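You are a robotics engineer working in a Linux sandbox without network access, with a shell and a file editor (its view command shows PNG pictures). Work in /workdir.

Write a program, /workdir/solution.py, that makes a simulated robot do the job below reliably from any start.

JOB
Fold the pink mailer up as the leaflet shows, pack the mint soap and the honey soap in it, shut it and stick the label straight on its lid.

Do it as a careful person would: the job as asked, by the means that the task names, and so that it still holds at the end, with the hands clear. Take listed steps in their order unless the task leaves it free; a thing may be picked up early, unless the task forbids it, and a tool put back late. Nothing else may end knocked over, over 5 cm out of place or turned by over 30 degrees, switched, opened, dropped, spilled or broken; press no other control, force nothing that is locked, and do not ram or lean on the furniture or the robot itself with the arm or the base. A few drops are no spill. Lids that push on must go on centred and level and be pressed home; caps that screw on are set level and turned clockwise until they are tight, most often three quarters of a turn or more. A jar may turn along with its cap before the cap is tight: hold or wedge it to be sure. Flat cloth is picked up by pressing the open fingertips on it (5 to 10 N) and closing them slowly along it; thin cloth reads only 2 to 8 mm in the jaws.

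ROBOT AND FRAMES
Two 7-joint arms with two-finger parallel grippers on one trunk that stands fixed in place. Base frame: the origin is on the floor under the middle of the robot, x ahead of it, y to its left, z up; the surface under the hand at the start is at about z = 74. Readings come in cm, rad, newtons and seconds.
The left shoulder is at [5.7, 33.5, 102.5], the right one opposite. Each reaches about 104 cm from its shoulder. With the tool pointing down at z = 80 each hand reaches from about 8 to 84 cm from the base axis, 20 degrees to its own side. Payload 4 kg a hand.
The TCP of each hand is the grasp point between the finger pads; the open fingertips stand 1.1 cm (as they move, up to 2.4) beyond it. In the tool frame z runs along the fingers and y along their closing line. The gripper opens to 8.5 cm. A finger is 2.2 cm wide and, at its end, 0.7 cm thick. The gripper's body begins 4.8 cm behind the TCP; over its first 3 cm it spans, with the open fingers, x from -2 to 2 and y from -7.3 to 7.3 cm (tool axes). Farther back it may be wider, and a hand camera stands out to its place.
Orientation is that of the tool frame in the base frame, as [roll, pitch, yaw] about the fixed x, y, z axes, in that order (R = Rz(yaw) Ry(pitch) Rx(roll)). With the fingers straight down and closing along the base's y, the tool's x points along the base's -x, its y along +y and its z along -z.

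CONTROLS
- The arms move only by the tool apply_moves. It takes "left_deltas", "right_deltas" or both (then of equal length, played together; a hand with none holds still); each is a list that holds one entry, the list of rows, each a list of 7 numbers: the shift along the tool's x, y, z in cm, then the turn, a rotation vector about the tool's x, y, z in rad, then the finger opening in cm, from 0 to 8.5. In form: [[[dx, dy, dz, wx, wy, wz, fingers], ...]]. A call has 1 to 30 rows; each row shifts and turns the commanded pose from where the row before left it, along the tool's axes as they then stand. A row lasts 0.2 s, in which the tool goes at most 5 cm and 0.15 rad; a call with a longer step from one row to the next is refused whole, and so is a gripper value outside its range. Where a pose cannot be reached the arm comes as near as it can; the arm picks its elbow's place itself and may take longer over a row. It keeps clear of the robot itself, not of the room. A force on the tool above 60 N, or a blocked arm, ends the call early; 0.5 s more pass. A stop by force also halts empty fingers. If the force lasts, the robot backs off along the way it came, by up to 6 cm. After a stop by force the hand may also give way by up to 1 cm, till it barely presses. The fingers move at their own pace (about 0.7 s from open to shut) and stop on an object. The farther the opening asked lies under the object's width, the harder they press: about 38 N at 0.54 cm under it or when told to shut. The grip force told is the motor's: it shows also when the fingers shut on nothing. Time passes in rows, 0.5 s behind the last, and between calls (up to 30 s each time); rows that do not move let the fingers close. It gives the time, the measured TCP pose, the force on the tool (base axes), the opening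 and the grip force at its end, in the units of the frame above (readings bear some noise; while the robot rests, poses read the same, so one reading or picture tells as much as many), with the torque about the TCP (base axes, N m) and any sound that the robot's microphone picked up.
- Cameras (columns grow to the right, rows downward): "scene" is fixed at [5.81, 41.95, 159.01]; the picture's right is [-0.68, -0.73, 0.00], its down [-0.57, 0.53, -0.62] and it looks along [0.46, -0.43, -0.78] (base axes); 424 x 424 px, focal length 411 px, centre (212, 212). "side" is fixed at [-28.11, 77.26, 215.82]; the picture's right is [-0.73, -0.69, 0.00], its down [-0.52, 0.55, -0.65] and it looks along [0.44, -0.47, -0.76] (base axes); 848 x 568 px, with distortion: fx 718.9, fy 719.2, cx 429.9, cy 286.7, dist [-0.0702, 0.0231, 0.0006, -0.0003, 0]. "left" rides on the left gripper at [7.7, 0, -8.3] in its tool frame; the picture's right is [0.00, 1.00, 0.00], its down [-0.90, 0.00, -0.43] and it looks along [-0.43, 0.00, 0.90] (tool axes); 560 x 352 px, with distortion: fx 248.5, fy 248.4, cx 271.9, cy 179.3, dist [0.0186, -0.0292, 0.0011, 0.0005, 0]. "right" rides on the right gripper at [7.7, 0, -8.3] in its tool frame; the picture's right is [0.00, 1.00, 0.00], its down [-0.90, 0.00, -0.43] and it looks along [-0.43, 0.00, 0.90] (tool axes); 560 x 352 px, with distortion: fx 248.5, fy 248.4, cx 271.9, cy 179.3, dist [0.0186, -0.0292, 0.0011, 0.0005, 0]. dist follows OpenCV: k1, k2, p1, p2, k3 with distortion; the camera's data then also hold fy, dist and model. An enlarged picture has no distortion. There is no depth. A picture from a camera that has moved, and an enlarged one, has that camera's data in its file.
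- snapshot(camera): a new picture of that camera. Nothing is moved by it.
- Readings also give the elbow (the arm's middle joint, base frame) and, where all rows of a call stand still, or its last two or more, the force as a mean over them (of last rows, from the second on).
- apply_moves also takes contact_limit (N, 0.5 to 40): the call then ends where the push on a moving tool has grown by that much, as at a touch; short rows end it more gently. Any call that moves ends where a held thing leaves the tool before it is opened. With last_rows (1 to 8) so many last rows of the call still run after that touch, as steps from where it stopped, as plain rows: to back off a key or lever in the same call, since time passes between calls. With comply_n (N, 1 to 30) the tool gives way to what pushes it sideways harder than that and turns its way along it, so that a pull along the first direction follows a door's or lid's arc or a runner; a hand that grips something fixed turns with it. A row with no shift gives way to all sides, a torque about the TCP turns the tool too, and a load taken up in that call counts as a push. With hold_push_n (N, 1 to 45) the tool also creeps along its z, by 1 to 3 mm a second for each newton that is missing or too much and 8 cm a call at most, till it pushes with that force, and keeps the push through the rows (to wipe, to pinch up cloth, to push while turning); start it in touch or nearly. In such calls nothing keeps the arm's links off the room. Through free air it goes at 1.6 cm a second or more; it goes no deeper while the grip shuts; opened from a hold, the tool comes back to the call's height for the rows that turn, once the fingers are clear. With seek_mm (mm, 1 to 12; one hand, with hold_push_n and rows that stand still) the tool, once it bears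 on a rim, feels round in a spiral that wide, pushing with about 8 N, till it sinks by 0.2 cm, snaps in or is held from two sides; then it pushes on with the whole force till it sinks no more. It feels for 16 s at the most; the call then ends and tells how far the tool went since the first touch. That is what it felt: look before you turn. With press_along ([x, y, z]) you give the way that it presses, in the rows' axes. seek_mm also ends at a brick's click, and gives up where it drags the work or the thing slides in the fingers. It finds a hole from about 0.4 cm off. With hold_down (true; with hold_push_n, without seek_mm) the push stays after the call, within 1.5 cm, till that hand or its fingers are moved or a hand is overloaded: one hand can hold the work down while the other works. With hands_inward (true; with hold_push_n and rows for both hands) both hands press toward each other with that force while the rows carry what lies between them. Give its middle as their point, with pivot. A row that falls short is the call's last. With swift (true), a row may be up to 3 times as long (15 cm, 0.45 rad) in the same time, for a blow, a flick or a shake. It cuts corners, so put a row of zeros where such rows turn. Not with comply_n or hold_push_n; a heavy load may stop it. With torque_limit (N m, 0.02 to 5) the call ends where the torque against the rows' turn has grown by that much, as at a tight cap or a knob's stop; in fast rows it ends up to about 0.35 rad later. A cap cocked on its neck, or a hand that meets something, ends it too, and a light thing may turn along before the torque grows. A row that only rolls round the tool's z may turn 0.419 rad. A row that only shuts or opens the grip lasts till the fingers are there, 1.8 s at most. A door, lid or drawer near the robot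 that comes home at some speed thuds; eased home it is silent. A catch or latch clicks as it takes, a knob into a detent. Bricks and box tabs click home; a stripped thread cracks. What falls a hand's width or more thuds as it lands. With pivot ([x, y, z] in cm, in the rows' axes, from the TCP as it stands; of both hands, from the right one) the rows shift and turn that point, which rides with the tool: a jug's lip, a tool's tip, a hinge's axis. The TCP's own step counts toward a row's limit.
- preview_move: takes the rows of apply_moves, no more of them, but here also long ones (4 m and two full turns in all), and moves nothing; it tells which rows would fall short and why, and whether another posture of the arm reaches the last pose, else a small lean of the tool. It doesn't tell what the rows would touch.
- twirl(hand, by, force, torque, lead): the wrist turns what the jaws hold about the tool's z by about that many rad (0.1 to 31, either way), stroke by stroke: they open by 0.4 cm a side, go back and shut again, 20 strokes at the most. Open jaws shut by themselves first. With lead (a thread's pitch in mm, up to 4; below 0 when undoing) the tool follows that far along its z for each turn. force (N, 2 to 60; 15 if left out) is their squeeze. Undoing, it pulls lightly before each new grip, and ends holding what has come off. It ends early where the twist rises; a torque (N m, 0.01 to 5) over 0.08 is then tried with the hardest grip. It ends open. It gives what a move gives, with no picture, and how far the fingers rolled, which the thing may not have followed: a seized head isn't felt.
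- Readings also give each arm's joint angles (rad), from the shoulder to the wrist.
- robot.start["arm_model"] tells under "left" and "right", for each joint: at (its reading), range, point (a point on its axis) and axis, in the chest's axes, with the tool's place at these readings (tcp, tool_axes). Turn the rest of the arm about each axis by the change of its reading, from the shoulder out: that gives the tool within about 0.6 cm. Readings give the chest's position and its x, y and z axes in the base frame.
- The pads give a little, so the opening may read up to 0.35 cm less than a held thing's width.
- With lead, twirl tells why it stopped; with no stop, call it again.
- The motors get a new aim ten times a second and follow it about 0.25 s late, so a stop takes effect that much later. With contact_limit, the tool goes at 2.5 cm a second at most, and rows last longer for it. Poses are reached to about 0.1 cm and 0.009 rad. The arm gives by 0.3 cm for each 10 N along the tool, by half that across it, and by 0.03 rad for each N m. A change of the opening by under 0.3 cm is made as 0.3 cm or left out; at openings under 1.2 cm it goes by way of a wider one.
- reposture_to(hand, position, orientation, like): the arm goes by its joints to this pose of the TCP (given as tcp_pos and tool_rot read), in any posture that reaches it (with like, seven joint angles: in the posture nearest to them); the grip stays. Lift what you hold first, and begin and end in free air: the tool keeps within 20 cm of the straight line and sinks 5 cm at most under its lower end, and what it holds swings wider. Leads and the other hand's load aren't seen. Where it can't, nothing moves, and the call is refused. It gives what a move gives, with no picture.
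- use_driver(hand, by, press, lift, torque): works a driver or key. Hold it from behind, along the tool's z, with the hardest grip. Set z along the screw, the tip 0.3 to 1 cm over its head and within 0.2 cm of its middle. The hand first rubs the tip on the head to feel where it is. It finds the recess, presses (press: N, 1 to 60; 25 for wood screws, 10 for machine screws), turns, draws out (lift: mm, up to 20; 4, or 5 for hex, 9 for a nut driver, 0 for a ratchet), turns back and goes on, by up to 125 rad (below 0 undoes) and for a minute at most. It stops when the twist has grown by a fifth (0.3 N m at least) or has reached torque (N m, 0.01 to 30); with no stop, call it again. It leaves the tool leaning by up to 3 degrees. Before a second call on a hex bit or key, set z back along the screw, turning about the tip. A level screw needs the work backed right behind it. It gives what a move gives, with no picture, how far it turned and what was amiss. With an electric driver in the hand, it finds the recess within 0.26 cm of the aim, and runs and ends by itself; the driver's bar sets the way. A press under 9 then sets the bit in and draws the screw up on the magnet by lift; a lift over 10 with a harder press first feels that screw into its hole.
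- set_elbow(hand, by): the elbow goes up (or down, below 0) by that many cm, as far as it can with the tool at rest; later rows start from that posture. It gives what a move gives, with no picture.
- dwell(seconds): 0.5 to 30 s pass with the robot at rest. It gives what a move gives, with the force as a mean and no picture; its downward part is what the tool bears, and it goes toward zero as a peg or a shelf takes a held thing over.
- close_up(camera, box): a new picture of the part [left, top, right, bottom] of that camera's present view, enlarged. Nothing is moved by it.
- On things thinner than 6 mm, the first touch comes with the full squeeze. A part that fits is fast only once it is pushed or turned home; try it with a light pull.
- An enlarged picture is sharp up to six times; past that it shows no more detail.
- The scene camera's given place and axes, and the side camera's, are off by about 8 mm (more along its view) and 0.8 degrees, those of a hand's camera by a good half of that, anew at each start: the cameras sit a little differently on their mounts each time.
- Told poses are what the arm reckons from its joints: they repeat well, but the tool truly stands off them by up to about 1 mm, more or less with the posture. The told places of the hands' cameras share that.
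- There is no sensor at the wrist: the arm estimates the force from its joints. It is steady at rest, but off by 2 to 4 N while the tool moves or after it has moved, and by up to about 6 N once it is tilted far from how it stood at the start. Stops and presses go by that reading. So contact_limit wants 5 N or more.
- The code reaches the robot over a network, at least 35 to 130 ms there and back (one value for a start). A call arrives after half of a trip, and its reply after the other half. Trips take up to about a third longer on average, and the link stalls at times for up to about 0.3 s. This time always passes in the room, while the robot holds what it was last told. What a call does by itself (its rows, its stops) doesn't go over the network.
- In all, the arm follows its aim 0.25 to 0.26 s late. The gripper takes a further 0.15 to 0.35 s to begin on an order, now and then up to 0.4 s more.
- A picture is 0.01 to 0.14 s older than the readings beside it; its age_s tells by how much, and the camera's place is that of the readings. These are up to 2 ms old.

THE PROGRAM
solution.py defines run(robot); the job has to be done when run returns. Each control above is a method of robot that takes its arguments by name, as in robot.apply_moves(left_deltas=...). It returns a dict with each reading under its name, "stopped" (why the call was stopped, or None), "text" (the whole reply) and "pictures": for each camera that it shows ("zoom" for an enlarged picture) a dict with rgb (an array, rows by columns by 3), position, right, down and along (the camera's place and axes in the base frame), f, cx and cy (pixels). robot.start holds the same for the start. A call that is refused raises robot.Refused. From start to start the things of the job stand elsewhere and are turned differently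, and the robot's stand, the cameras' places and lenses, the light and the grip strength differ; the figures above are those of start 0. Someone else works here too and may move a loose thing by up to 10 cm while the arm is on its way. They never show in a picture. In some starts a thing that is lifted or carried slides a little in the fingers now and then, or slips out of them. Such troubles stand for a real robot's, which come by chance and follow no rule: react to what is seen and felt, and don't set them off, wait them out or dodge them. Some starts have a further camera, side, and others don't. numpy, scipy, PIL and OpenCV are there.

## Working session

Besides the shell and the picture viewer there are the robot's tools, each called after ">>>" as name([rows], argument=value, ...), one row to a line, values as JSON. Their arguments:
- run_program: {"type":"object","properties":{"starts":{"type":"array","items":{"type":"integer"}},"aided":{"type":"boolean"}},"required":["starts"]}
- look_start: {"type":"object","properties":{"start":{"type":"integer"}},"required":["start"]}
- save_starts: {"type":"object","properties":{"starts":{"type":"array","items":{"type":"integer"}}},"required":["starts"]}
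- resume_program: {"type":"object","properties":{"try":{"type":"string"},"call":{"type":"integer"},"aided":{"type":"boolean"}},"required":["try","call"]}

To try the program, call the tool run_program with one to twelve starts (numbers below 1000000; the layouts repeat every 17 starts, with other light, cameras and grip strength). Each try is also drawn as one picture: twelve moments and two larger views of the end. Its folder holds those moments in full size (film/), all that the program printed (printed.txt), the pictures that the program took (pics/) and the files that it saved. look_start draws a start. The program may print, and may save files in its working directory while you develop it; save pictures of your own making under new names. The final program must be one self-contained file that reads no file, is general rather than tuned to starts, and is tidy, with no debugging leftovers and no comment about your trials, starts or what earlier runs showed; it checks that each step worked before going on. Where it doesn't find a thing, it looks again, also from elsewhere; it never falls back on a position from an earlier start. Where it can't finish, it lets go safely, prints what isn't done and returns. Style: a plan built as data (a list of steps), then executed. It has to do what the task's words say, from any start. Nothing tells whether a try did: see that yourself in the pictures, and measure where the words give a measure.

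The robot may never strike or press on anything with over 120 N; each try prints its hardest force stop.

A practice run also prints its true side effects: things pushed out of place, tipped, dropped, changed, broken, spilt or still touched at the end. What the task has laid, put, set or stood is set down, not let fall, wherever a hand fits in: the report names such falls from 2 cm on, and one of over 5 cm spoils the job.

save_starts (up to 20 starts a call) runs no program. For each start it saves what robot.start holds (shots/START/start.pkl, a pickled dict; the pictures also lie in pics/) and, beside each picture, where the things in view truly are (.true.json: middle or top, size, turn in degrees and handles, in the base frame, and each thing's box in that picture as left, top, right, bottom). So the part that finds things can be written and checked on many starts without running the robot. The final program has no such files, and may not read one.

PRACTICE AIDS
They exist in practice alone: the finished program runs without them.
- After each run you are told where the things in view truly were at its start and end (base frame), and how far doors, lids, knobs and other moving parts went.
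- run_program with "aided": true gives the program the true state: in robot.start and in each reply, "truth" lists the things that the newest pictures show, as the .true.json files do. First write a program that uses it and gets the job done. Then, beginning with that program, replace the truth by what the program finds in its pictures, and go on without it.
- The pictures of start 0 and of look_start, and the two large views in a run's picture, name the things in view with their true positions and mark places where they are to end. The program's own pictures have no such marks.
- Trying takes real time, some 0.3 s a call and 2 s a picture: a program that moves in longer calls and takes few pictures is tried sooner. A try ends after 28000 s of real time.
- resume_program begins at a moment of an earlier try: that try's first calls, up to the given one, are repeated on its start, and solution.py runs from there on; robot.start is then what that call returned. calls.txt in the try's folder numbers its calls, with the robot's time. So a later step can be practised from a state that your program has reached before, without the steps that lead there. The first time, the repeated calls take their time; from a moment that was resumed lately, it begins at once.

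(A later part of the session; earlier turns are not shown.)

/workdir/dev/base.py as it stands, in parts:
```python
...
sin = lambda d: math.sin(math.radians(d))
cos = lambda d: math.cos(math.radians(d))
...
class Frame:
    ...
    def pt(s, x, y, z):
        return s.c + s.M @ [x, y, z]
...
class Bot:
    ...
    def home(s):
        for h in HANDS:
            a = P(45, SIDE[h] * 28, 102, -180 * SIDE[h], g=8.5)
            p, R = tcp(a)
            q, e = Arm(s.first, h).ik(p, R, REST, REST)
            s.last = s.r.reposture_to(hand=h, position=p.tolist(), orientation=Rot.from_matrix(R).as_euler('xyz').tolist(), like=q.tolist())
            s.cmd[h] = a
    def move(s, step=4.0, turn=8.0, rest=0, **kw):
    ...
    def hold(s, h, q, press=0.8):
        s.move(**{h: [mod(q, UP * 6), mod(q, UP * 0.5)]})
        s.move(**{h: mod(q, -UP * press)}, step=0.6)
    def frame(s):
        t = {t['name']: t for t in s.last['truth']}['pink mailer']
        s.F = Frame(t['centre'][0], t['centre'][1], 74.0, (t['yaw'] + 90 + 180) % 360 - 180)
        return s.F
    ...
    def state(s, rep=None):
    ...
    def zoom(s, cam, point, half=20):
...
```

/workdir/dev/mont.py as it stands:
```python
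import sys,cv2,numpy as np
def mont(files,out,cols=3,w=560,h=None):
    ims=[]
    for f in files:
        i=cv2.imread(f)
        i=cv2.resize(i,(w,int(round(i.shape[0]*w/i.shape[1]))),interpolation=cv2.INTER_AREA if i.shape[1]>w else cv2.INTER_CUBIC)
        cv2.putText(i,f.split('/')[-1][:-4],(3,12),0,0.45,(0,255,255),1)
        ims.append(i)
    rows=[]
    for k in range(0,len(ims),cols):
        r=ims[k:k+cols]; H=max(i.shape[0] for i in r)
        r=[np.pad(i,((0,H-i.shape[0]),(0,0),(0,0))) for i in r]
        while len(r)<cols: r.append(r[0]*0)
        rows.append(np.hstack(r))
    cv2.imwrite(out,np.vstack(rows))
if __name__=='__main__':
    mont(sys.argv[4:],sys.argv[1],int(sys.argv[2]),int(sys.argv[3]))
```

>>> run_program(starts=[5,22,6], aided=true)

```text
start 5: the program ran to its end; ended at 92 s after 33 calls; force stops 0; side effects: so mailer back is still touched; picture: runs/013_start5/film.png
truly, at the start (base frame, cm): pink mailer middle [55.7, 4.8, 74.1], turned -91.0 degrees; mint soap middle [61.2, 30.6, 75.0], turned -138.0 degrees; pink mailer inside top [56.1, 4.8, 74.2], turned -91.0 degrees; honey soap middle [51.7, 29.9, 75.0], turned 7.0 degrees; label middle [53.1, -28.4, 81.5], turned -60.0 degrees; pink mailer right wall top middle [55.4, -10.1, 74.1], turned to -0.0 degrees (shut 90.0, open 0.0); pink mailer right inner wall middle [55.4, -13.1, 74.1], turned to -0.0 degrees (shut 90.0, open 0.0); pink mailer right outer wall middle [55.5, -7.1, 74.1], turned to -0.0 degrees (shut 90.0, open 0.0); pink mailer right front ear middle [48.0, -6.0, 74.1], turned to -0.0 degrees (shut 90.0, open 0.0); pink mailer right back ear middle [63.0, -6.3, 74.1], turned to 0.0 degrees (shut 90.0, open 0.0); label stand middle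 [56.1, -26.6, 77.7], turned -60.0 degrees; pink mailer left inner wall middle [56.0, 22.7, 74.1], turned to -0.0 degrees (shut 90.0, open 0.0); pink mailer left front ear middle [48.3, 15.9, 74.1], turned to -0.0 degrees (shut 90.0, open 0.0); pink mailer left wall top middle [55.9, 19.7, 74.1], turned to -0.0 degrees (shut 90.0, open 0.0); pink mailer left outer wall middle [55.9, 16.7, 74.1], turned to -0.0 degrees (shut 90.0, open 0.0); pink mailer front wall middle [48.0, 4.9, 74.1], turned to 0.0 degrees (shut 90.0, open 0.0)
truly, at the end (base frame, cm): pink mailer middle [56.0, 4.7, 74.1], turned -90.0 degrees; mint soap middle [61.2, 30.6, 75.0], turned -138.0 degrees; pink mailer inside top [56.4, 4.7, 74.2], turned -90.0 degrees; honey soap middle [51.7, 29.9, 75.0], turned 7.0 degrees; label middle [53.1, -28.4, 81.5], turned -60.0 degrees; pink mailer left back ear middle [63.5, 15.7, 74.1], turned to 0.0 degrees (shut 90.0, open 0.0); pink mailer back wall middle [63.7, 4.7, 74.1], turned to -0.0 degrees (shut 90.0, open 0.0); pink mailer left lid wing middle [71.3, 15.1, 74.1], turned to 0.0 degrees (shut 90.0, open 0.0); pink mailer right front ear middle [48.5, -6.3, 74.1], turned to 0.0 degrees (shut 90.0, open 0.0); pink mailer left outer wall middle [55.9, 16.6, 74.1], turned to 0.0 degrees (shut 90.0, open 0.0); pink mailer front wall middle [48.3, 4.7, 74.2], turned to 1.0 degrees (shut 90.0, open 0.0); pink mailer left wall top middle [55.9, 19.6, 74.1], turned to -0.0 degrees (shut 90.0, open 0.0); pink mailer lid middle [71.3, 4.8, 74.1], turned to 0.0 degrees (shut 90.0, open 0.0); pink mailer left inner wall middle [55.9, 22.6, 74.1], turned to -0.0 degrees (shut 90.0, open 0.0); pink mailer right outer wall middle [56.0, -7.2, 74.1], turned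 to 0.0 degrees (shut 90.0, open 0.0); pink mailer right wall top middle [56.0, -10.2, 74.1], turned to -0.0 degrees (shut 90.0, open 0.0)
truly, parts that move: pink mailer right wall top turns from 90 (shut) to 0 (open) degrees: -0 at the start, -0 to -0 on the way, -0 at the end; pink mailer right inner wall turns from 90 (shut) to 0 (open) degrees: -0 at the start, -0 to -0 on the way, -0 at the end; pink mailer right outer wall turns from 90 (shut) to 0 (open) degrees: -0 at the start, -0 to -0 on the way, 0 at the end; pink mailer right front ear turns from 90 (shut) to 0 (open) degrees: -0 at the start, -0 to -0 on the way, 0 at the end; pink mailer right back ear turns from 90 (shut) to 0 (open) degrees: 0 at the start, 0 to 0 on the way, 0 at the end; pink mailer left inner wall turns from 90 (shut) to 0 (open) degrees: -0 at the start, -0 to -0 on the way, -0 at the end; pink mailer left front ear turns from 90 (shut) to 0 (open) degrees: -0 at the start, -0 to -0 on the way, -0 at the end; pink mailer left wall top turns from 90 (shut) to 0 (open) degrees: -0 at the start, -0 to -0 on the way, -0 at the end
lift | fw 1 box [ 0.3 -0.1  0.1] 1/0
rest | fw 1 box [ 0.3 -0.1  0.1] 1/0
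45 | fw 1 box [ 0.3 -0.1  0.1] 1/0
90 | fw 1 box [ 0.3 -0.1  0.1] 1/0
rest | fw 1 box [ 0.3 -0.1  0.1] 1/0
90 held | fw 1 box [ 0.3 -0.1  0.1] 1/0
rest | fw 1 box [ 0.3 -0.1  0.1] 1/0
rest after 3 more | fw 1 box [ 0.3 -0.1  0.1] 1/0
150 | fw 1 box [ 0.2 -0.1  0.1] 1/0
t78.6 r [-2.74 -5.91  0.2 ] e [-0.24  0.1   0.3 ] F [-0.1 -3.7  5.4] g 0.0 oF [-6.  0. 13.] | fw 1 box [ 0.3 -0.1  0.1] 1/0
rest | fw 1 box [ 0.3 -0.1  0.1] 1/0
rest later | fw 1 box [ 0.3 -0.1  0.1] 1/0

start 22: the program ran to its end; ended at 92 s after 33 calls; force stops 0; side effects: so mailer back is still touched; picture: runs/013_start22/film.png
truly, at the start (base frame, cm): pink mailer middle [55.7, 4.8, 74.1], turned -91.0 degrees; mint soap middle [61.2, 30.6, 75.0], turned -138.0 degrees; pink mailer inside top [56.1, 4.8, 74.2], turned -91.0 degrees; honey soap middle [51.7, 29.9, 75.0], turned 7.0 degrees; label middle [53.1, -28.4, 81.5], turned -60.0 degrees; pink mailer left inner wall middle [56.0, 22.7, 74.1], turned to -0.0 degrees (shut 90.0, open 0.0); pink mailer left front ear middle [48.3, 15.9, 74.1], turned to -0.0 degrees (shut 90.0, open 0.0); pink mailer left wall top middle [55.9, 19.7, 74.1], turned to -0.0 degrees (shut 90.0, open 0.0); pink mailer left outer wall middle [55.9, 16.7, 74.1], turned to -0.0 degrees (shut 90.0, open 0.0); pink mailer left back ear middle [63.4, 15.7, 74.1], turned to 0.0 degrees (shut 90.0, open 0.0); pink mailer front wall middle [48.0, 4.9, 74.1], turned to 0.0 degrees (shut 90.0, open 0.0); pink mailer right front ear middle [48.0, -6.0, 74.1], turned to -0.0 degrees (shut 90.0, open 0.0); pink mailer left lid wing middle [71.2, 14.9, 74.1], turned to 0.0 degrees (shut 90.0, open 0.0); pink mailer back wall middle [63.4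, 4.7, 74.1], turned to -0.0 degrees (shut 90.0, open 0.0); pink mailer right inner wall middle [55.4, -13.1, 74.1], turned to -0.0 degrees (shut 90.0, open 0.0); pink mailer right wall top middle [55.4, -10.1, 74.1], turned to -0.0 degrees (shut 90.0, open 0.0)
truly, at the end (base frame, cm): pink mailer middle [55.9, 4.7, 74.1], turned -90.0 degrees; mint soap middle [61.2, 30.6, 75.0], turned -138.0 degrees; pink mailer inside top [56.3, 4.7, 74.2], turned -90.0 degrees; honey soap middle [51.7, 29.9, 75.0], turned 7.0 degrees; label middle [53.1, -28.4, 81.5], turned -60.0 degrees; pink mailer left back ear middle [63.4, 15.7, 74.1], turned to 0.0 degrees (shut 90.0, open 0.0); pink mailer back wall middle [63.7, 4.7, 74.1], turned to -0.0 degrees (shut 90.0, open 0.0); pink mailer left lid wing middle [71.3, 15.1, 74.1], turned to 0.0 degrees (shut 90.0, open 0.0); pink mailer right front ear middle [48.5, -6.3, 74.1], turned to 0.0 degrees (shut 90.0, open 0.0); pink mailer left outer wall middle [55.9, 16.6, 74.1], turned to 0.0 degrees (shut 90.0, open 0.0); pink mailer front wall middle [48.3, 4.7, 74.1], turned to 1.0 degrees (shut 90.0, open 0.0); pink mailer left wall top middle [55.9, 19.6, 74.1], turned to -0.0 degrees (shut 90.0, open 0.0); pink mailer lid middle [71.2, 4.8, 74.1], turned to 0.0 degrees (shut 90.0, open 0.0); pink mailer left inner wall middle [55.9, 22.6, 74.1], turned to -0.0 degrees (shut 90.0, open 0.0); pink mailer right outer wall middle [56.0, -7.2, 74.1], turned to -0.0 degrees (shut 90.0, open 0.0); pink mailer right wall top middle [56.0, -10.2, 74.1], turned to -0.0 degrees (shut 90.0, open 0.0)
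truly, parts that move: pink mailer left inner wall turns from 90 (shut) to 0 (open) degrees: -0 at the start, -0 to -0 on the way, -0 at the end; pink mailer left front ear turns from 90 (shut) to 0 (open) degrees: -0 at the start, -0 to -0 on the way, 0 at the end; pink mailer left wall top turns from 90 (shut) to 0 (open) degrees: -0 at the start, -0 to -0 on the way, -0 at the end; pink mailer left outer wall turns from 90 (shut) to 0 (open) degrees: -0 at the start, -0 to -0 on the way, 0 at the end; pink mailer left back ear turns from 90 (shut) to 0 (open) degrees: 0 at the start, 0 to 0 on the way, 0 at the end; pink mailer front wall turns from 90 (shut) to 0 (open) degrees: 0 at the start, 0 to 1 on the way, 1 at the end; pink mailer right front ear turns from 90 (shut) to 0 (open) degrees: -0 at the start, -0 to -0 on the way, 0 at the end; pink mailer left lid wing turns from 90 (shut) to 0 (open) degrees: 0 at the start, 0 to 0 on the way, 0 at the end
lift | fw 1 box [ 0.2 -0.1  0.1] 1/0
rest | fw 1 box [ 0.2 -0.1  0.1] 1/0
45 | fw 1 box [ 0.2 -0.1  0.1] 1/0
90 | fw 1 box [ 0.2 -0.1  0.1] 1/0
rest | fw 1 box [ 0.2 -0.1  0.1] 1/0
90 held | fw 1 box [ 0.3 -0.1  0.1] 1/0
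rest | fw 1 box [ 0.3 -0.1  0.1] 1/0
rest after 3 more | fw 1 box [ 0.3 -0.1  0.1] 1/0
150 | fw 1 box [ 0.2 -0.1  0.1] 1/0
t79.1 r [-2.69 -5.99  0.24] e [-0.2   0.02  0.34] F [-1.  -0.3  6.9] g 0.0 oF [-4.  1. 13.] | fw 1 box [ 0.2 -0.1  0.1] 1/0
rest | fw 1 box [ 0.2 -0.1  0.1] 1/0
rest later | fw 1 box [ 0.2 -0.1  0.1] 1/0

start 6: the program ran to its end; ended at 88 s after 33 calls; force stops 0; side effects: so mailer back is still touched; picture: runs/013_start6/film.png
truly, at the start (base frame, cm): pink mailer middle [41.4, -3.6, 74.1], turned -86.0 degrees; mint soap middle [46.0, 29.6, 75.0], turned 86.0 degrees; pink mailer inside top [41.8, -3.6, 74.2], turned -86.0 degrees; honey soap middle [32.3, 27.3, 75.0], turned -114.0 degrees; label middle [57.8, -23.7, 81.5], turned -65.0 degrees; pink mailer right back ear middle [49.6, -14.0, 74.1], turned to 0.0 degrees (shut 90.0, open 0.0); pink mailer right lid wing middle [57.4, -12.9, 74.1], turned to 0.0 degrees (shut 90.0, open 0.0); label stand middle [60.9, -22.2, 77.7], turned -65.0 degrees; pink mailer right outer wall middle [42.1, -15.5, 74.1], turned to -0.0 degrees (shut 90.0, open 0.0); pink mailer back wall middle [49.1, -3.1, 74.1], turned to -0.0 degrees (shut 90.0, open 0.0); pink mailer right wall top middle [42.3, -18.5, 74.1], turned to -0.0 degrees (shut 90.0, open 0.0); pink mailer lid middle [56.6, -2.6, 74.1], turned to -0.0 degrees (shut 90.0, open 0.0); pink mailer right inner wall middle [42.5, -21.4, 74.1], turned to -0.0 degrees (shut 90.0, open 0.0); pink mailer tuck flap middle [63.9, -2.1, 74.1], turned to -0.0 degrees (shut 90.0, open 0.0); pink mailer right front ear middle [34.6, -15.0, 74.1], turned to -0.0 degrees (shut 90.0, open 0.0); pink mailer front wall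 middle [33.7, -4.1, 74.1], turned to 0.0 degrees (shut 90.0, open 0.0)
truly, at the end (base frame, cm): pink mailer middle [41.6, -3.8, 74.1], turned -85.0 degrees; mint soap middle [46.0, 29.6, 75.0], turned 86.0 degrees; pink mailer inside top [42.0, -3.7, 74.2], turned -85.0 degrees; honey soap middle [32.3, 27.3, 75.0], turned -114.0 degrees; label middle [57.8, -23.7, 81.5], turned -65.0 degrees; pink mailer left back ear middle [48.2, 7.8, 74.1], turned to 0.1 degrees (shut 90.0, open 0.0); pink mailer back wall middle [49.3, -3.1, 74.1], turned to -0.0 degrees (shut 90.0, open 0.0); pink mailer left lid wing middle [56.0, 7.9, 74.1], turned to 0.0 degrees (shut 90.0, open 0.0); pink mailer right front ear middle [35.1, -15.4, 74.2], turned to 0.0 degrees (shut 90.0, open 0.0); pink mailer left outer wall middle [40.6, 8.1, 74.1], turned to 0.0 degrees (shut 90.0, open 0.0); pink mailer front wall middle [34.0, -4.4, 74.2], turned to 1.3 degrees (shut 90.0, open 0.0); pink mailer left wall top middle [40.3, 11.1, 74.1], turned to -0.0 degrees (shut 90.0, open 0.0); pink mailer lid middle [56.9, -2.4, 74.1], turned to 0.0 degrees (shut 90.0, open 0.0); pink mailer left inner wall middle [40.1, 14.1, 74.1], turned to -0.0 degrees (shut 90.0, open 0.0); pink mailer right outer wall middle [42.7, -15.6, 74.1], turned to 0.0 degrees (shut 90.0, open 0.0); pink mailer right wall top middle [43.0, -18.6, 74.1], turned to -0.0 degrees (shut 90.0, open 0.0)
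truly, parts that move: pink mailer right back ear turns from 90 (shut) to 0 (open) degrees: 0 at the start, 0 to 0 on the way, 0 at the end; pink mailer right lid wing turns from 90 (shut) to 0 (open) degrees: 0 at the start, 0 to 0 on the way, 0 at the end; pink mailer right outer wall turns from 90 (shut) to 0 (open) degrees: -0 at the start, -0 to -0 on the way, 0 at the end; pink mailer back wall turns from 90 (shut) to 0 (open) degrees: -0 at the start, -0 to -0 on the way, -0 at the end; pink mailer right wall top turns from 90 (shut) to 0 (open) degrees: -0 at the start, -0 to -0 on the way, -0 at the end; pink mailer lid turns from 90 (shut) to 0 (open) degrees: -0 at the start, -0 to -0 on the way, 0 at the end; pink mailer right inner wall turns from 90 (shut) to 0 (open) degrees: -0 at the start, -0 to -0 on the way, -0 at the end; pink mailer tuck flap turns from 90 (shut) to 0 (open) degrees: -0 at the start, -0 to -0 on the way, -0 at the end
lift | fw 1 box [ 0.2 -0.1  0.1] 1/0
rest | fw 1 box [ 0.2 -0.1  0.1] 1/0
45 | fw 1 box [ 0.2 -0.1  0.1] 1/0
90 | fw 1 box [ 0.2 -0.1  0.1] 1/0
rest | fw 1 box [ 0.2 -0.1  0.1] 1/0
90 held | fw 1 box [ 0.2 -0.2  0.1] 1/0
rest | fw 1 box [ 0.2 -0.2  0.1] 1/0
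rest after 3 more | fw 1 box [ 0.2 -0.2  0.1] 1/0
150 | fw 1 box [ 0.2 -0.1  0.1] 1/0
t75.0 r [-2.68 -5.93  0.2 ] e [-0.18  0.07  0.3 ] F [-5.  -2.9  9.6] g 0.0 oF [-5.  4. 17.] | fw 1 box [ 0.2 -0.1  0.1] 1/0
rest | fw 1 box [ 0.2 -0.2  0.1] 1/0
rest later | fw 1 box [ 0.2 -0.2  0.1] 1/0
```

```bash
cd /workdir; cat > solution.py <<'EOF'
import sys; sys.path.insert(0,'/workdir/dev')
from base import *
def run(robot):
    b = Bot(robot)
    F = b.frame()
    b.home()
    b.move(left=F(3, 10, 15, -180, 0, 0, 0))
    b.hold('left', F(3.2, 7, 0.16, -180, 0, 15, 0), 1.0)
    robot.snapshot(camera='left'); robot.snapshot(camera='scene')
    Y = -7
    LX = -4
    def pad(x, z, g=8.5):
        return F(x + g / 2 * cos(LX), Y, z - g / 2 * sin(LX), -90, LX, 0, g)
    def arc(angles, r, z0=0, step=0.5):
        b.move(right=[pad(-4.91 - r * cos(a), z0 + r * sin(a)) for a in angles], step=step)
    def st(t): print(t, b.state())
    b.move(right=pad(-11.2, 15))
    b.move(right=pad(-11.2, 0.6))
    b.quiet = False
    for z in (0.2, 0.0, -0.15):
        b.move(right=pad(-11.2, z), step=0.3)
    for r in (5.7, 5.5, 5.3, 5.1):
        arc([0], r, -0.15, 0.3)
    b.zoom('right', F.pt(-10.5, Y, 0), 2)
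    for a in (3, 6, 12, 20, 30):
        arc([a], 5.1, 0.0, 0.3)
        if a in (6, 20): b.zoom('right', F.pt(-10.5, Y, 5.5*sin(a)), 2)
    arc([30], 7); arc([10], 7)
    arc([10], 5.2); arc([20, 30, 45], 5.2, 0, 0.8)
EOF
```

```text
(no output)
```

>>> run_program(starts=[6], aided=true)

```text
start 6: the program ran to its end; ended at 34 s after 29 calls; force stops 0; side effects: so mailer is still touched; picture: runs/014_start6/film.png
truly, at the start (base frame, cm): pink mailer middle [41.4, -3.6, 74.1], turned -86.0 degrees; mint soap middle [46.0, 29.6, 75.0], turned 86.0 degrees; pink mailer inside top [41.8, -3.6, 74.2], turned -86.0 degrees; honey soap middle [32.3, 27.3, 75.0], turned -114.0 degrees; label middle [57.8, -23.7, 81.5], turned -65.0 degrees; pink mailer right back ear middle [49.6, -14.0, 74.1], turned to 0.0 degrees (shut 90.0, open 0.0); pink mailer right lid wing middle [57.4, -12.9, 74.1], turned to 0.0 degrees (shut 90.0, open 0.0); label stand middle [60.9, -22.2, 77.7], turned -65.0 degrees; pink mailer right outer wall middle [42.1, -15.5, 74.1], turned to -0.0 degrees (shut 90.0, open 0.0); pink mailer back wall middle [49.1, -3.1, 74.1], turned to -0.0 degrees (shut 90.0, open 0.0); pink mailer right wall top middle [42.3, -18.5, 74.1], turned to -0.0 degrees (shut 90.0, open 0.0); pink mailer lid middle [56.6, -2.6, 74.1], turned to -0.0 degrees (shut 90.0, open 0.0); pink mailer right inner wall middle [42.5, -21.4, 74.1], turned to -0.0 degrees (shut 90.0, open 0.0); pink mailer tuck flap middle [63.9, -2.1, 74.1], turned to -0.0 degrees (shut 90.0, open 0.0); pink mailer right front ear middle [34.6, -15.0, 74.1], turned to -0.0 degrees (shut 90.0, open 0.0); pink mailer front wall middle [33.7, -4.1, 74.1], turned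 to 0.0 degrees (shut 90.0, open 0.0)
truly, at the end (base frame, cm): pink mailer middle [41.6, -3.7, 74.1], turned -85.0 degrees; mint soap middle [46.0, 29.6, 75.0], turned 86.0 degrees; pink mailer inside top [42.0, -3.7, 74.2], turned -85.0 degrees; honey soap middle [32.3, 27.3, 75.0], turned -114.0 degrees; label middle [57.8, -23.7, 81.5], turned -65.0 degrees; pink mailer left outer wall middle [40.6, 8.2, 74.1], turned to 0.0 degrees (shut 90.0, open 0.0); pink mailer left back ear middle [48.2, 7.8, 74.1], turned to 0.0 degrees (shut 90.0, open 0.0); pink mailer right front ear middle [34.9, -15.2, 74.1], turned to 0.0 degrees (shut 90.0, open 0.0); pink mailer left wall top middle [40.4, 11.2, 74.1], turned to -0.0 degrees (shut 90.0, open 0.0); pink mailer right outer wall middle [42.5, -15.5, 74.1], turned to 0.0 degrees (shut 90.0, open 0.0); pink mailer front wall middle [33.9, -4.3, 74.1], turned to 0.2 degrees (shut 90.0, open 0.0); pink mailer back wall middle [49.3, -3.1, 74.1], turned to 0.0 degrees (shut 90.0, open 0.0); pink mailer right wall top middle [42.7, -18.6, 74.1], turned to -0.0 degrees (shut 90.0, open 0.0); pink mailer left inner wall middle [40.2, 14.2, 74.1], turned to -0.0 degrees (shut 90.0, open 0.0); pink mailer left front ear middle [33.2, 6.6, 74.1], turned to 0.0 degrees (shut 90.0, open 0.0); pink mailer left lid wing middle [56.1, 7.8, 74.1], turned to 0.0 degrees (shut 90.0, open 0.0)
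truly, parts that move: pink mailer right back ear turns from 90 (shut) to 0 (open) degrees: 0 at the start, 0 to 0 on the way, 0 at the end; pink mailer right lid wing turns from 90 (shut) to 0 (open) degrees: 0 at the start, 0 to 0 on the way, 0 at the end; pink mailer right outer wall turns from 90 (shut) to 0 (open) degrees: -0 at the start, -0 to -0 on the way, 0 at the end; pink mailer back wall turns from 90 (shut) to 0 (open) degrees: -0 at the start, -0 to -0 on the way, 0 at the end; pink mailer right wall top turns from 90 (shut) to 0 (open) degrees: -0 at the start, -0 to -0 on the way, -0 at the end; pink mailer lid turns from 90 (shut) to 0 (open) degrees: -0 at the start, -0 to -0 on the way, -0 at the end; pink mailer right inner wall turns from 90 (shut) to 0 (open) degrees: -0 at the start, -0 to -0 on the way, -0 at the end; pink mailer tuck flap turns from 90 (shut) to 0 (open) degrees: -0 at the start, -0 to -0 on the way, -0 at the end
t18.0 r [-7.   -6.96  0.57] e [-0.04  0.04  0.07] F [ 1.2 -0.7  1.1] g 8.5 oF [-5.  4. 23.] | box [0.  0.  0.1] 0/0
t18.8 r [-6.96 -6.98  0.33] e [0.   0.01 0.03] F [-0.1 -2.   3.8] g 8.5 oF [-5.  4. 23.] | box [0.  0.  0.1] 0/0
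t19.5 r [-7.   -6.98  0.31] e [-0.04  0.02  0.16] F [ 0.2 -2.1  5.3] g 8.54 oF [-5.  4. 23.] | box [0.  0.  0.1] 0/0
t20.5 r [-6.5  -7.04  0.28] e [-0.12 -0.04  0.13] F [-3.9 -3.6  6.1] g 8.5 oF [-5.  4. 23.] | box [0.  0.  0.1] 0/0
t21.3 r [-6.31 -6.94  0.3 ] e [-0.13  0.06  0.15] F [-3.9 -3.5  5.7] g 8.5 oF [-5.  4. 23.] | box [0.  0.  0.1] 0/0
t22.1 r [-6.2  -7.01  0.29] e [-0.22 -0.01  0.14] F [-5.  -2.8  5.6] g 8.5 oF [-5.  4. 23.] | box [0.  0.  0.1] 0/0
t22.8 r [-6.1  -7.03  0.3 ] e [-0.32 -0.04  0.15] F [-6.5 -2.7  7.3] g 8.5 oF [-5.  4. 22.] | box [ 0.1 -0.   0.1] 0/0
   pic | box [ 0.1 -0.   0.1] 0/0
t23.8 r [-5.68 -7.02  0.63] e [ 0.08 -0.03  0.07] F [-1.7 -1.6  2.7] g 8.5 oF [-4.  4. 22.] | box [ 0.2 -0.1  0.1] 1/0
t24.6 r [-5.76 -7.02  0.82] e [-0.02 -0.02 -0.01] F [-1.2 -1.6  1.8] g 8.5 oF [-4.  4. 22.] | box [ 0.2 -0.1  0.1] 1/0
   pic | box [ 0.2 -0.1  0.1] 1/0
t25.7 r [-5.67 -7.05  1.41] e [-0.01 -0.06  0.05] F [-2.3 -2.   0.2] g 8.5 oF [-4.  4. 22.] | box [ 0.2 -0.1  0.1] 1/0
t26.8 r [-5.49 -6.95  2.11] e [-0.03  0.05  0.07] F [-0.2 -3.7  1.9] g 8.5 oF [-4.  3. 22.] | box [ 0.2 -0.1  0.1] 1/0
   pic | box [ 0.2 -0.1  0.1] 1/0
t28.1 r [-5.07 -7.02  2.92] e [ 0.02 -0.03  0.07] F [-2.1 -0.2  2.1] g 8.5 oF [-4.  3. 22.] | box [ 0.2 -0.1  0.1] 1/0
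t29.4 r [-6.73 -7.04  3.82] e [ 0.   -0.04  0.02] F [ 0.4 -2.8  0.9] g 8.5 oF [-4.  3. 22.] | box [ 0.2 -0.1  0.1] 1/0
t31.0 r [-7.56 -7.    1.59] e [ 0.   -0.    0.08] F [-0.5 -1.7  3.8] g 8.5 oF [-5.  3. 22.] | box [ 0.2 -0.1  0.1] 1/0
t32.3 r [-5.79 -7.01  1.22] e [ 0.   -0.02  0.02] F [-1.3 -2.7  2.1] g 8.5 oF [-5.  3. 22.] | box [ 0.2 -0.1  0.1] 1/0
t34.1 r [-4.32 -7.01  4.12] e [ 0.03 -0.01  0.15] F [-0.8 -3.7  1.6] g 8.5 oF [-5.  3. 22.] | box [ 0.2 -0.1  0.1] 1/0
```

```bash
cd /workdir; d=$(ls -d runs/* | tail -1); head -5 $d/printed.txt; python3 dev/mont.py pics/m.png 3 450 $d/pics/*zoom.png
```

```text
t18.0 r [-7.   -6.96  0.57] e [-0.04  0.04  0.07] F [ 1.2 -0.7  1.1] g 8.5 oF [-5.  4. 23.] | box [0.  0.  0.1] 0/0
t18.8 r [-6.96 -6.98  0.33] e [0.   0.01 0.03] F [-0.1 -2.   3.8] g 8.5 oF [-5.  4. 23.] | box [0.  0.  0.1] 0/0
t19.5 r [-7.   -6.98  0.31] e [-0.04  0.02  0.16] F [ 0.2 -2.1  5.3] g 8.54 oF [-5.  4. 23.] | box [0.  0.  0.1] 0/0
t20.5 r [-6.5  -7.04  0.28] e [-0.12 -0.04  0.13] F [-3.9 -3.6  6.1] g 8.5 oF [-5.  4. 23.] | box [0.  0.  0.1] 0/0
t21.3 r [-6.31 -6.94  0.3 ] e [-0.13  0.06  0.15] F [-3.9 -3.5  5.7] g 8.5 oF [-5.  4. 23.] | box [0.  0.  0.1] 0/0
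```

View /workdir/pics/m.png

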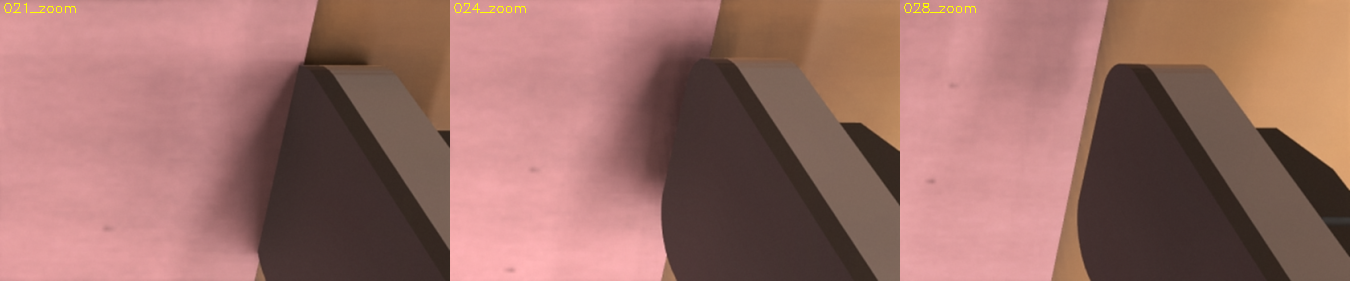

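```bash
cd /workdir && cat dev/base.py && cat solution.py && ls runs | tail -20
```

```text
import math, time
from collections import namedtuple
import numpy as np
import cv2
from scipy.spatial.transform import Rotation as Rot
np.set_printoptions(precision=2, suppress=True, linewidth=200)
HANDS = ('left', 'right')
SIDE = {'left': 1, 'right': -1}
UP = np.array([0, 0, 1.0])
sin = lambda d: math.sin(math.radians(d))
cos = lambda d: math.cos(math.radians(d))

def unit(v):
    v = np.asarray(v, float)
    return v / np.linalg.norm(v)

def rz(deg):
    return Rot.from_euler('z', deg, degrees=True).as_matrix()

def tip_len(g):
    return 1.08 + math.sqrt(5.75 ** 2 - (g / 2 - 0.55) ** 2) - 4.4

# a pose is [x, y, z of the fingertips, heading, lean x, lean y, opening]; the wrist leans toward (lean x, lean y) by its length in degrees
def P(x, y, z, head, lx=0, ly=0, g=0):
    return np.array([x, y, z, head, lx, ly, g], float)

def axes(q):
    return Rot.from_rotvec([-q[5], q[4], 0], degrees=True).as_matrix() @ rz(q[3]) @ np.diag([1.0, -1, -1])

def tcp(q):
    R = axes(q)
    return q[:3] - R[:, 2] * tip_len(q[6]), R

def from_tcp(p, R, g, near):
    up = -R[:, 2]
    a = math.degrees(math.atan2(np.hypot(up[0], up[1]), up[2]))
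    l = a * up[:2] / max(np.hypot(up[0], up[1]), 1e-9)
    X = Rot.from_rotvec([-l[1], l[0], 0], degrees=True).as_matrix().T @ R
    hd = math.degrees(math.atan2(X[1, 0], X[0, 0]))
    hd = near + (hd - near + 180) % 360 - 180
    return np.r_[p + R[:, 2] * tip_len(g), hd, l, g]

def mod(q, d=None, **kw):
    q = np.array(q, float)
    if d is not None: q[:3] += d
    for k, v in kw.items(): q[['x', 'y', 'z', 'head', 'lx', 'ly', 'g'].index(k)] = v
    return q

class Frame:
    def __init__(s, x, y, z, yaw):
        s.c = np.array([x, y, z], float); s.yaw = yaw; s.M = rz(yaw)
    def pt(s, x, y, z):
        return s.c + s.M @ [x, y, z]
    def __call__(s, x, y, z, head, lx=0, ly=0, g=0):
        return np.r_[s.pt(x, y, z), head + s.yaw, s.M[:2, :2] @ [lx, ly], g]
    def loc(s, p):
        return s.M.T @ (p - s.c)

class Arm:
    def __init__(s, start, h):
        m = start['arm_model'][h]
        s.at = np.array(m['at']); s.rng = np.array(m['range'])
        s.pt = np.array(m['point']) + start['chest position']; s.ax = np.array([unit(a) for a in m['axis']])
        s.tcp = np.array(m['tcp']) + start['chest position']; s.R = np.array(m['tool_axes']).T
    def fk(s, q):
        R, t = np.eye(3), np.zeros(3)
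        P, A = [], []
        turns = Rot.from_rotvec(s.ax * (np.asarray(q) - s.at)[:, None]).as_matrix()
        for p, a, Q in zip(s.pt, s.ax, turns):
            P.append(R @ p + t); A.append(R @ a)
            t = t + R @ (p - Q @ p); R = R @ Q
        return R @ s.tcp + t, R @ s.R, np.array(P), np.array(A)
    def ik(s, p, R, q, rest=None, iters=60):
        q = np.array(q, float)
        for i in range(iters):
            x, X, P, A = s.fk(q)
            e = np.r_[(p - x) / 30, Rot.from_matrix(R @ X.T).as_rotvec()]
            J = np.vstack([np.cross(A, x - P).T / 30, A.T])
            Ji = J.T @ np.linalg.inv(J @ J.T + 1e-3 * np.eye(6))
            d = Ji @ e
            if rest is not None and i < iters - 8:
                d += (np.eye(7) - Ji @ J) @ (0.2 * (rest - q) * np.array([1, 1, 1, 0, .3, .3, 0]))
            q = np.clip(q + d * min(1, 0.4 / (np.abs(d).max() + 1e-9)), s.rng[:, 0] + 0.03, s.rng[:, 1] - 0.03)
            if np.abs(d).max() < 1e-4: break
        x, X, P, A = s.fk(q)
        return q, np.linalg.norm(p - x) + 30 * np.linalg.norm(Rot.from_matrix(R @ X.T).as_rotvec())

REST = np.array([-0.2, 0.55, -0.8, 1.45, 0.4, 1.3, 2.45])

class Bot:
    def __init__(s, robot):
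        s.r = robot
        s.last = robot.start
        s.t0 = time.time()
        s.cmd = {}
        s.quiet = True
        s.F = Frame(0, 0, 0, 0)
        s.first = robot.start
        if 'arm_model' not in robot.start:
            import pickle; s.first = pickle.load(open('/workdir/shots/8/start.pkl', 'rb'))
        for h in HANDS:
            s.sync(h)
    def now(s, h):
        """heading is kept within the wrist's range: about -45 +- 180 (left), 45 +- 180 (right)"""
        g = s.last[h + '_grip_width']
        return from_tcp(np.array(s.last[h + '_tcp_pos'], float), Rot.from_euler('xyz', s.last[h + '_tool_rot']).as_matrix(), 0.0 if g < 0.2 else min(8.5, g), s.cmd[h][3] if h in s.cmd else -45 * SIDE[h])
    def sync(s, h):
        s.cmd[h] = s.now(h)
    def force(s, h):
        return np.array(s.last[h + '_wrist_force'])
    def home(s):
        for h in HANDS:
            a = P(45, SIDE[h] * 28, 102, -180 * SIDE[h], g=8.5)
            p, R = tcp(a)
            q, e = Arm(s.first, h).ik(p, R, REST, REST)
            s.last = s.r.reposture_to(hand=h, position=p.tolist(), orientation=Rot.from_matrix(R).as_euler('xyz').tolist(), like=q.tolist())
            s.cmd[h] = a
    def move(s, step=4.0, turn=8.0, rest=0, **kw):
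        ways = {h: np.atleast_2d(kw.pop(h)) for h in HANDS if h in kw}
        m = max(len(w) for w in ways.values())
        seq = {h: [s.cmd[h]] for h in ways}
        for k in range(m):
            leg = {h: (seq[h][-1], way[min(k, len(way) - 1)]) for h, way in ways.items()}
            n = 1
            for a, c in leg.values():
                ang = abs(c[3] - a[3]) + np.linalg.norm(c[4:6] - a[4:6])
                if np.linalg.norm(c[4:6] - a[4:6]) > 1: ang = max(ang * 0.75, math.degrees(Rot.from_matrix(axes(a).T @ axes(c)).magnitude()))
                n = max(n, math.ceil(max(np.linalg.norm(c[:3] - a[:3]) / step, ang / turn) - 1e-6))
            while True:
                new = {h: [a + (c - a) * i / n for i in range(n + 1)] for h, (a, c) in leg.items()}
                if all(Rot.from_matrix(axes(u).T @ axes(v)).magnitude() < 0.148 for w in new.values() for u, v in zip(w, w[1:])): break
                n += 1
            for h in new: seq[h] += new[h][1:]
        seq = {h: v + [v[-1]] * rest for h, v in seq.items()}
        total = len(next(iter(seq.values()))) - 1
        for i in range(0, total, 30):
            args = {}
            for h, v in seq.items():
                part = [tcp(q) + (q[6],) for q in v[i:i + 31]]
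                args[h + '_deltas'] = [[[float(x) for x in np.r_[a[1].T @ (c[0] - a[0]), Rot.from_matrix(a[1].T @ c[1]).as_rotvec(), c[2]]] for a, c in zip(part, part[1:])]]
            s.last = s.r.apply_moves(**args, **kw)
            for h, v in seq.items():
                s.cmd[h] = v[min(i + 30, total)]
            short = 'out of reach' in s.last['text']
            if s.last['stopped'] or short:
                for h, v in seq.items():
                    x = np.array(s.last[h + '_tcp_pos'])
                    best = None
                    for a, c in zip(v[i:i + 30], v[i + 1:i + 31]):
                        pa, d = tcp(a)[0], tcp(c)[0] - tcp(a)[0]
                        t = np.clip((x - pa) @ d / max(d @ d, 1e-9), 0, 1)
                        e = np.linalg.norm(pa + t * d - x)
                        if best is None or e < best[0]: best = e, a + t * (c - a)
                    s.cmd[h] = best[1]
                if short or 'as much as was asked' not in s.last['stopped']:
                    for h in ways: s.say(h)
                    raise RuntimeError(s.last['text'][-600:] if short else s.last['stopped'])
                break
        if not s.quiet:
            for h in ways: s.say(h)
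        return s.last['stopped']
    def by(s, h, d=None, step=4.0, rest=0, **kw):
        return s.move(**{h: mod(s.cmd[h], d, **kw)}, step=step, rest=rest)
    def touch(s, h, down=2.0, press=0.0, limit=5):
        s.move(**{h: mod(s.cmd[h], -UP * down)}, step=0.3, contact_limit=limit)
        z = s.now(h)[2]
        if press: s.by(h, -UP * press)
        return z
    def hold(s, h, q, press=0.8):
        s.move(**{h: [mod(q, UP * 6), mod(q, UP * 0.5)]})
        s.move(**{h: mod(q, -UP * press)}, step=0.6)
    def frame(s):
        t = {t['name']: t for t in s.last['truth']}['pink mailer']
        s.F = Frame(t['centre'][0], t['centre'][1], 74.0, (t['yaw'] + 90 + 180) % 360 - 180)
        return s.F
    def say(s, h):
        L = s.last
        extra = [l[:150] for l in L['text'].split('\n') if not l.startswith(('time', 'left_', 'right_', 'chest', 'left joints', 'right joints'))]
        print('t%.1f' % L['time'], h[0], s.F.loc(s.now(h)[:3]), 'e', s.F.M.T @ (np.array(L[h + '_tcp_pos']) - tcp(s.cmd[h])[0]), 'F', (s.F.M.T @ s.force(h)).round(1), 'g', L[h + '_grip_width'], 'oF', (s.F.M.T @ s.force(HANDS[h == 'left'])).round(0), *['touch' if 'as much as was asked' in e else e for e in extra], s.state())
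    def state(s, rep=None):
        T = {t['name']: t for t in (rep or s.last).get('truth', [])}
        out = []
        for n, t in sorted(T.items()):
            if 'now' in t and abs(t['now']) > 0.6:
                out.append('%s %.0f' % (''.join(w[0] for w in n.split()[2:]) + ('g' if 'wing' in n else ''), t['now']))
        if 'pink mailer' in T:
            t = T['pink mailer']
            out.append('box %s %.0f/%s' % (s.F.loc(np.array(t['centre'])).round(1), (t['yaw'] + 90 - s.F.yaw + 180) % 360 - 180, t['tilt']))
        return '| ' + ' '.join(out)
    def zoom(s, cam, point, half=20):
        if cam in HANDS:
            p, R = tcp(s.now(cam)); c = dict(s.first['pictures'][cam])
            c.update(position=p + R @ [7.7, 0, -8.3], right=R[:, 1], down=R @ [-0.903, 0, -0.43], along=R @ [-0.43, 0, 0.903])
        else: c = s.first['pictures'][cam]
        d = np.asarray(point, float) - c['position']
        z = d @ c['along']
        u, v, w = c['cx'] + c['f'] * (d @ c['right']) / z, c['cy'] + c['f'] * (d @ c['down']) / z, c['f'] * half / z
        H, W = c['rgb'].shape[:2]
        hh = w * H / W
        r = s.r.close_up(camera=cam, box=[int(max(0, u - w)), int(max(0, v - hh)), int(min(W, u + w)), int(min(H, v + hh))])
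        print('   pic', s.state(r))
        return r
import sys; sys.path.insert(0,'/workdir/dev')
from base import *
def run(robot):
    b = Bot(robot)
    F = b.frame()
    b.home()
    b.move(left=F(3, 10, 15, -180, 0, 0, 0))
    b.hold('left', F(3.2, 7, 0.16, -180, 0, 15, 0), 1.0)
    robot.snapshot(camera='left'); robot.snapshot(camera='scene')
    Y = -7
    LX = -4
    def pad(x, z, g=8.5):
        return F(x + g / 2 * cos(LX), Y, z - g / 2 * sin(LX), -90, LX, 0, g)
    def arc(angles, r, z0=0, step=0.5):
        b.move(right=[pad(-4.91 - r * cos(a), z0 + r * sin(a)) for a in angles], step=step)
    def st(t): print(t, b.state())
    b.move(right=pad(-11.2, 15))
    b.move(right=pad(-11.2, 0.6))
    b.quiet = False
    for z in (0.2, 0.0, -0.15):
        b.move(right=pad(-11.2, z), step=0.3)
    for r in (5.7, 5.5, 5.3, 5.1):
        arc([0], r, -0.15, 0.3)
    b.zoom('right', F.pt(-10.5, Y, 0), 2)
    for a in (3, 6, 12, 20, 30):
        arc([a], 5.1, 0.0, 0.3)
        if a in (6, 20): b.zoom('right', F.pt(-10.5, Y, 5.5*sin(a)), 2)
    arc([30], 7); arc([10], 7)
    arc([10], 5.2); arc([20, 30, 45], 5.2, 0, 0.8)
002_start0
003_start0
004_start8
005_start8
006_start8
007_start8
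008_start8
009_start8
010_start8
011_start8
012_start8
013_start22
013_start5
013_start6
014_start6
```

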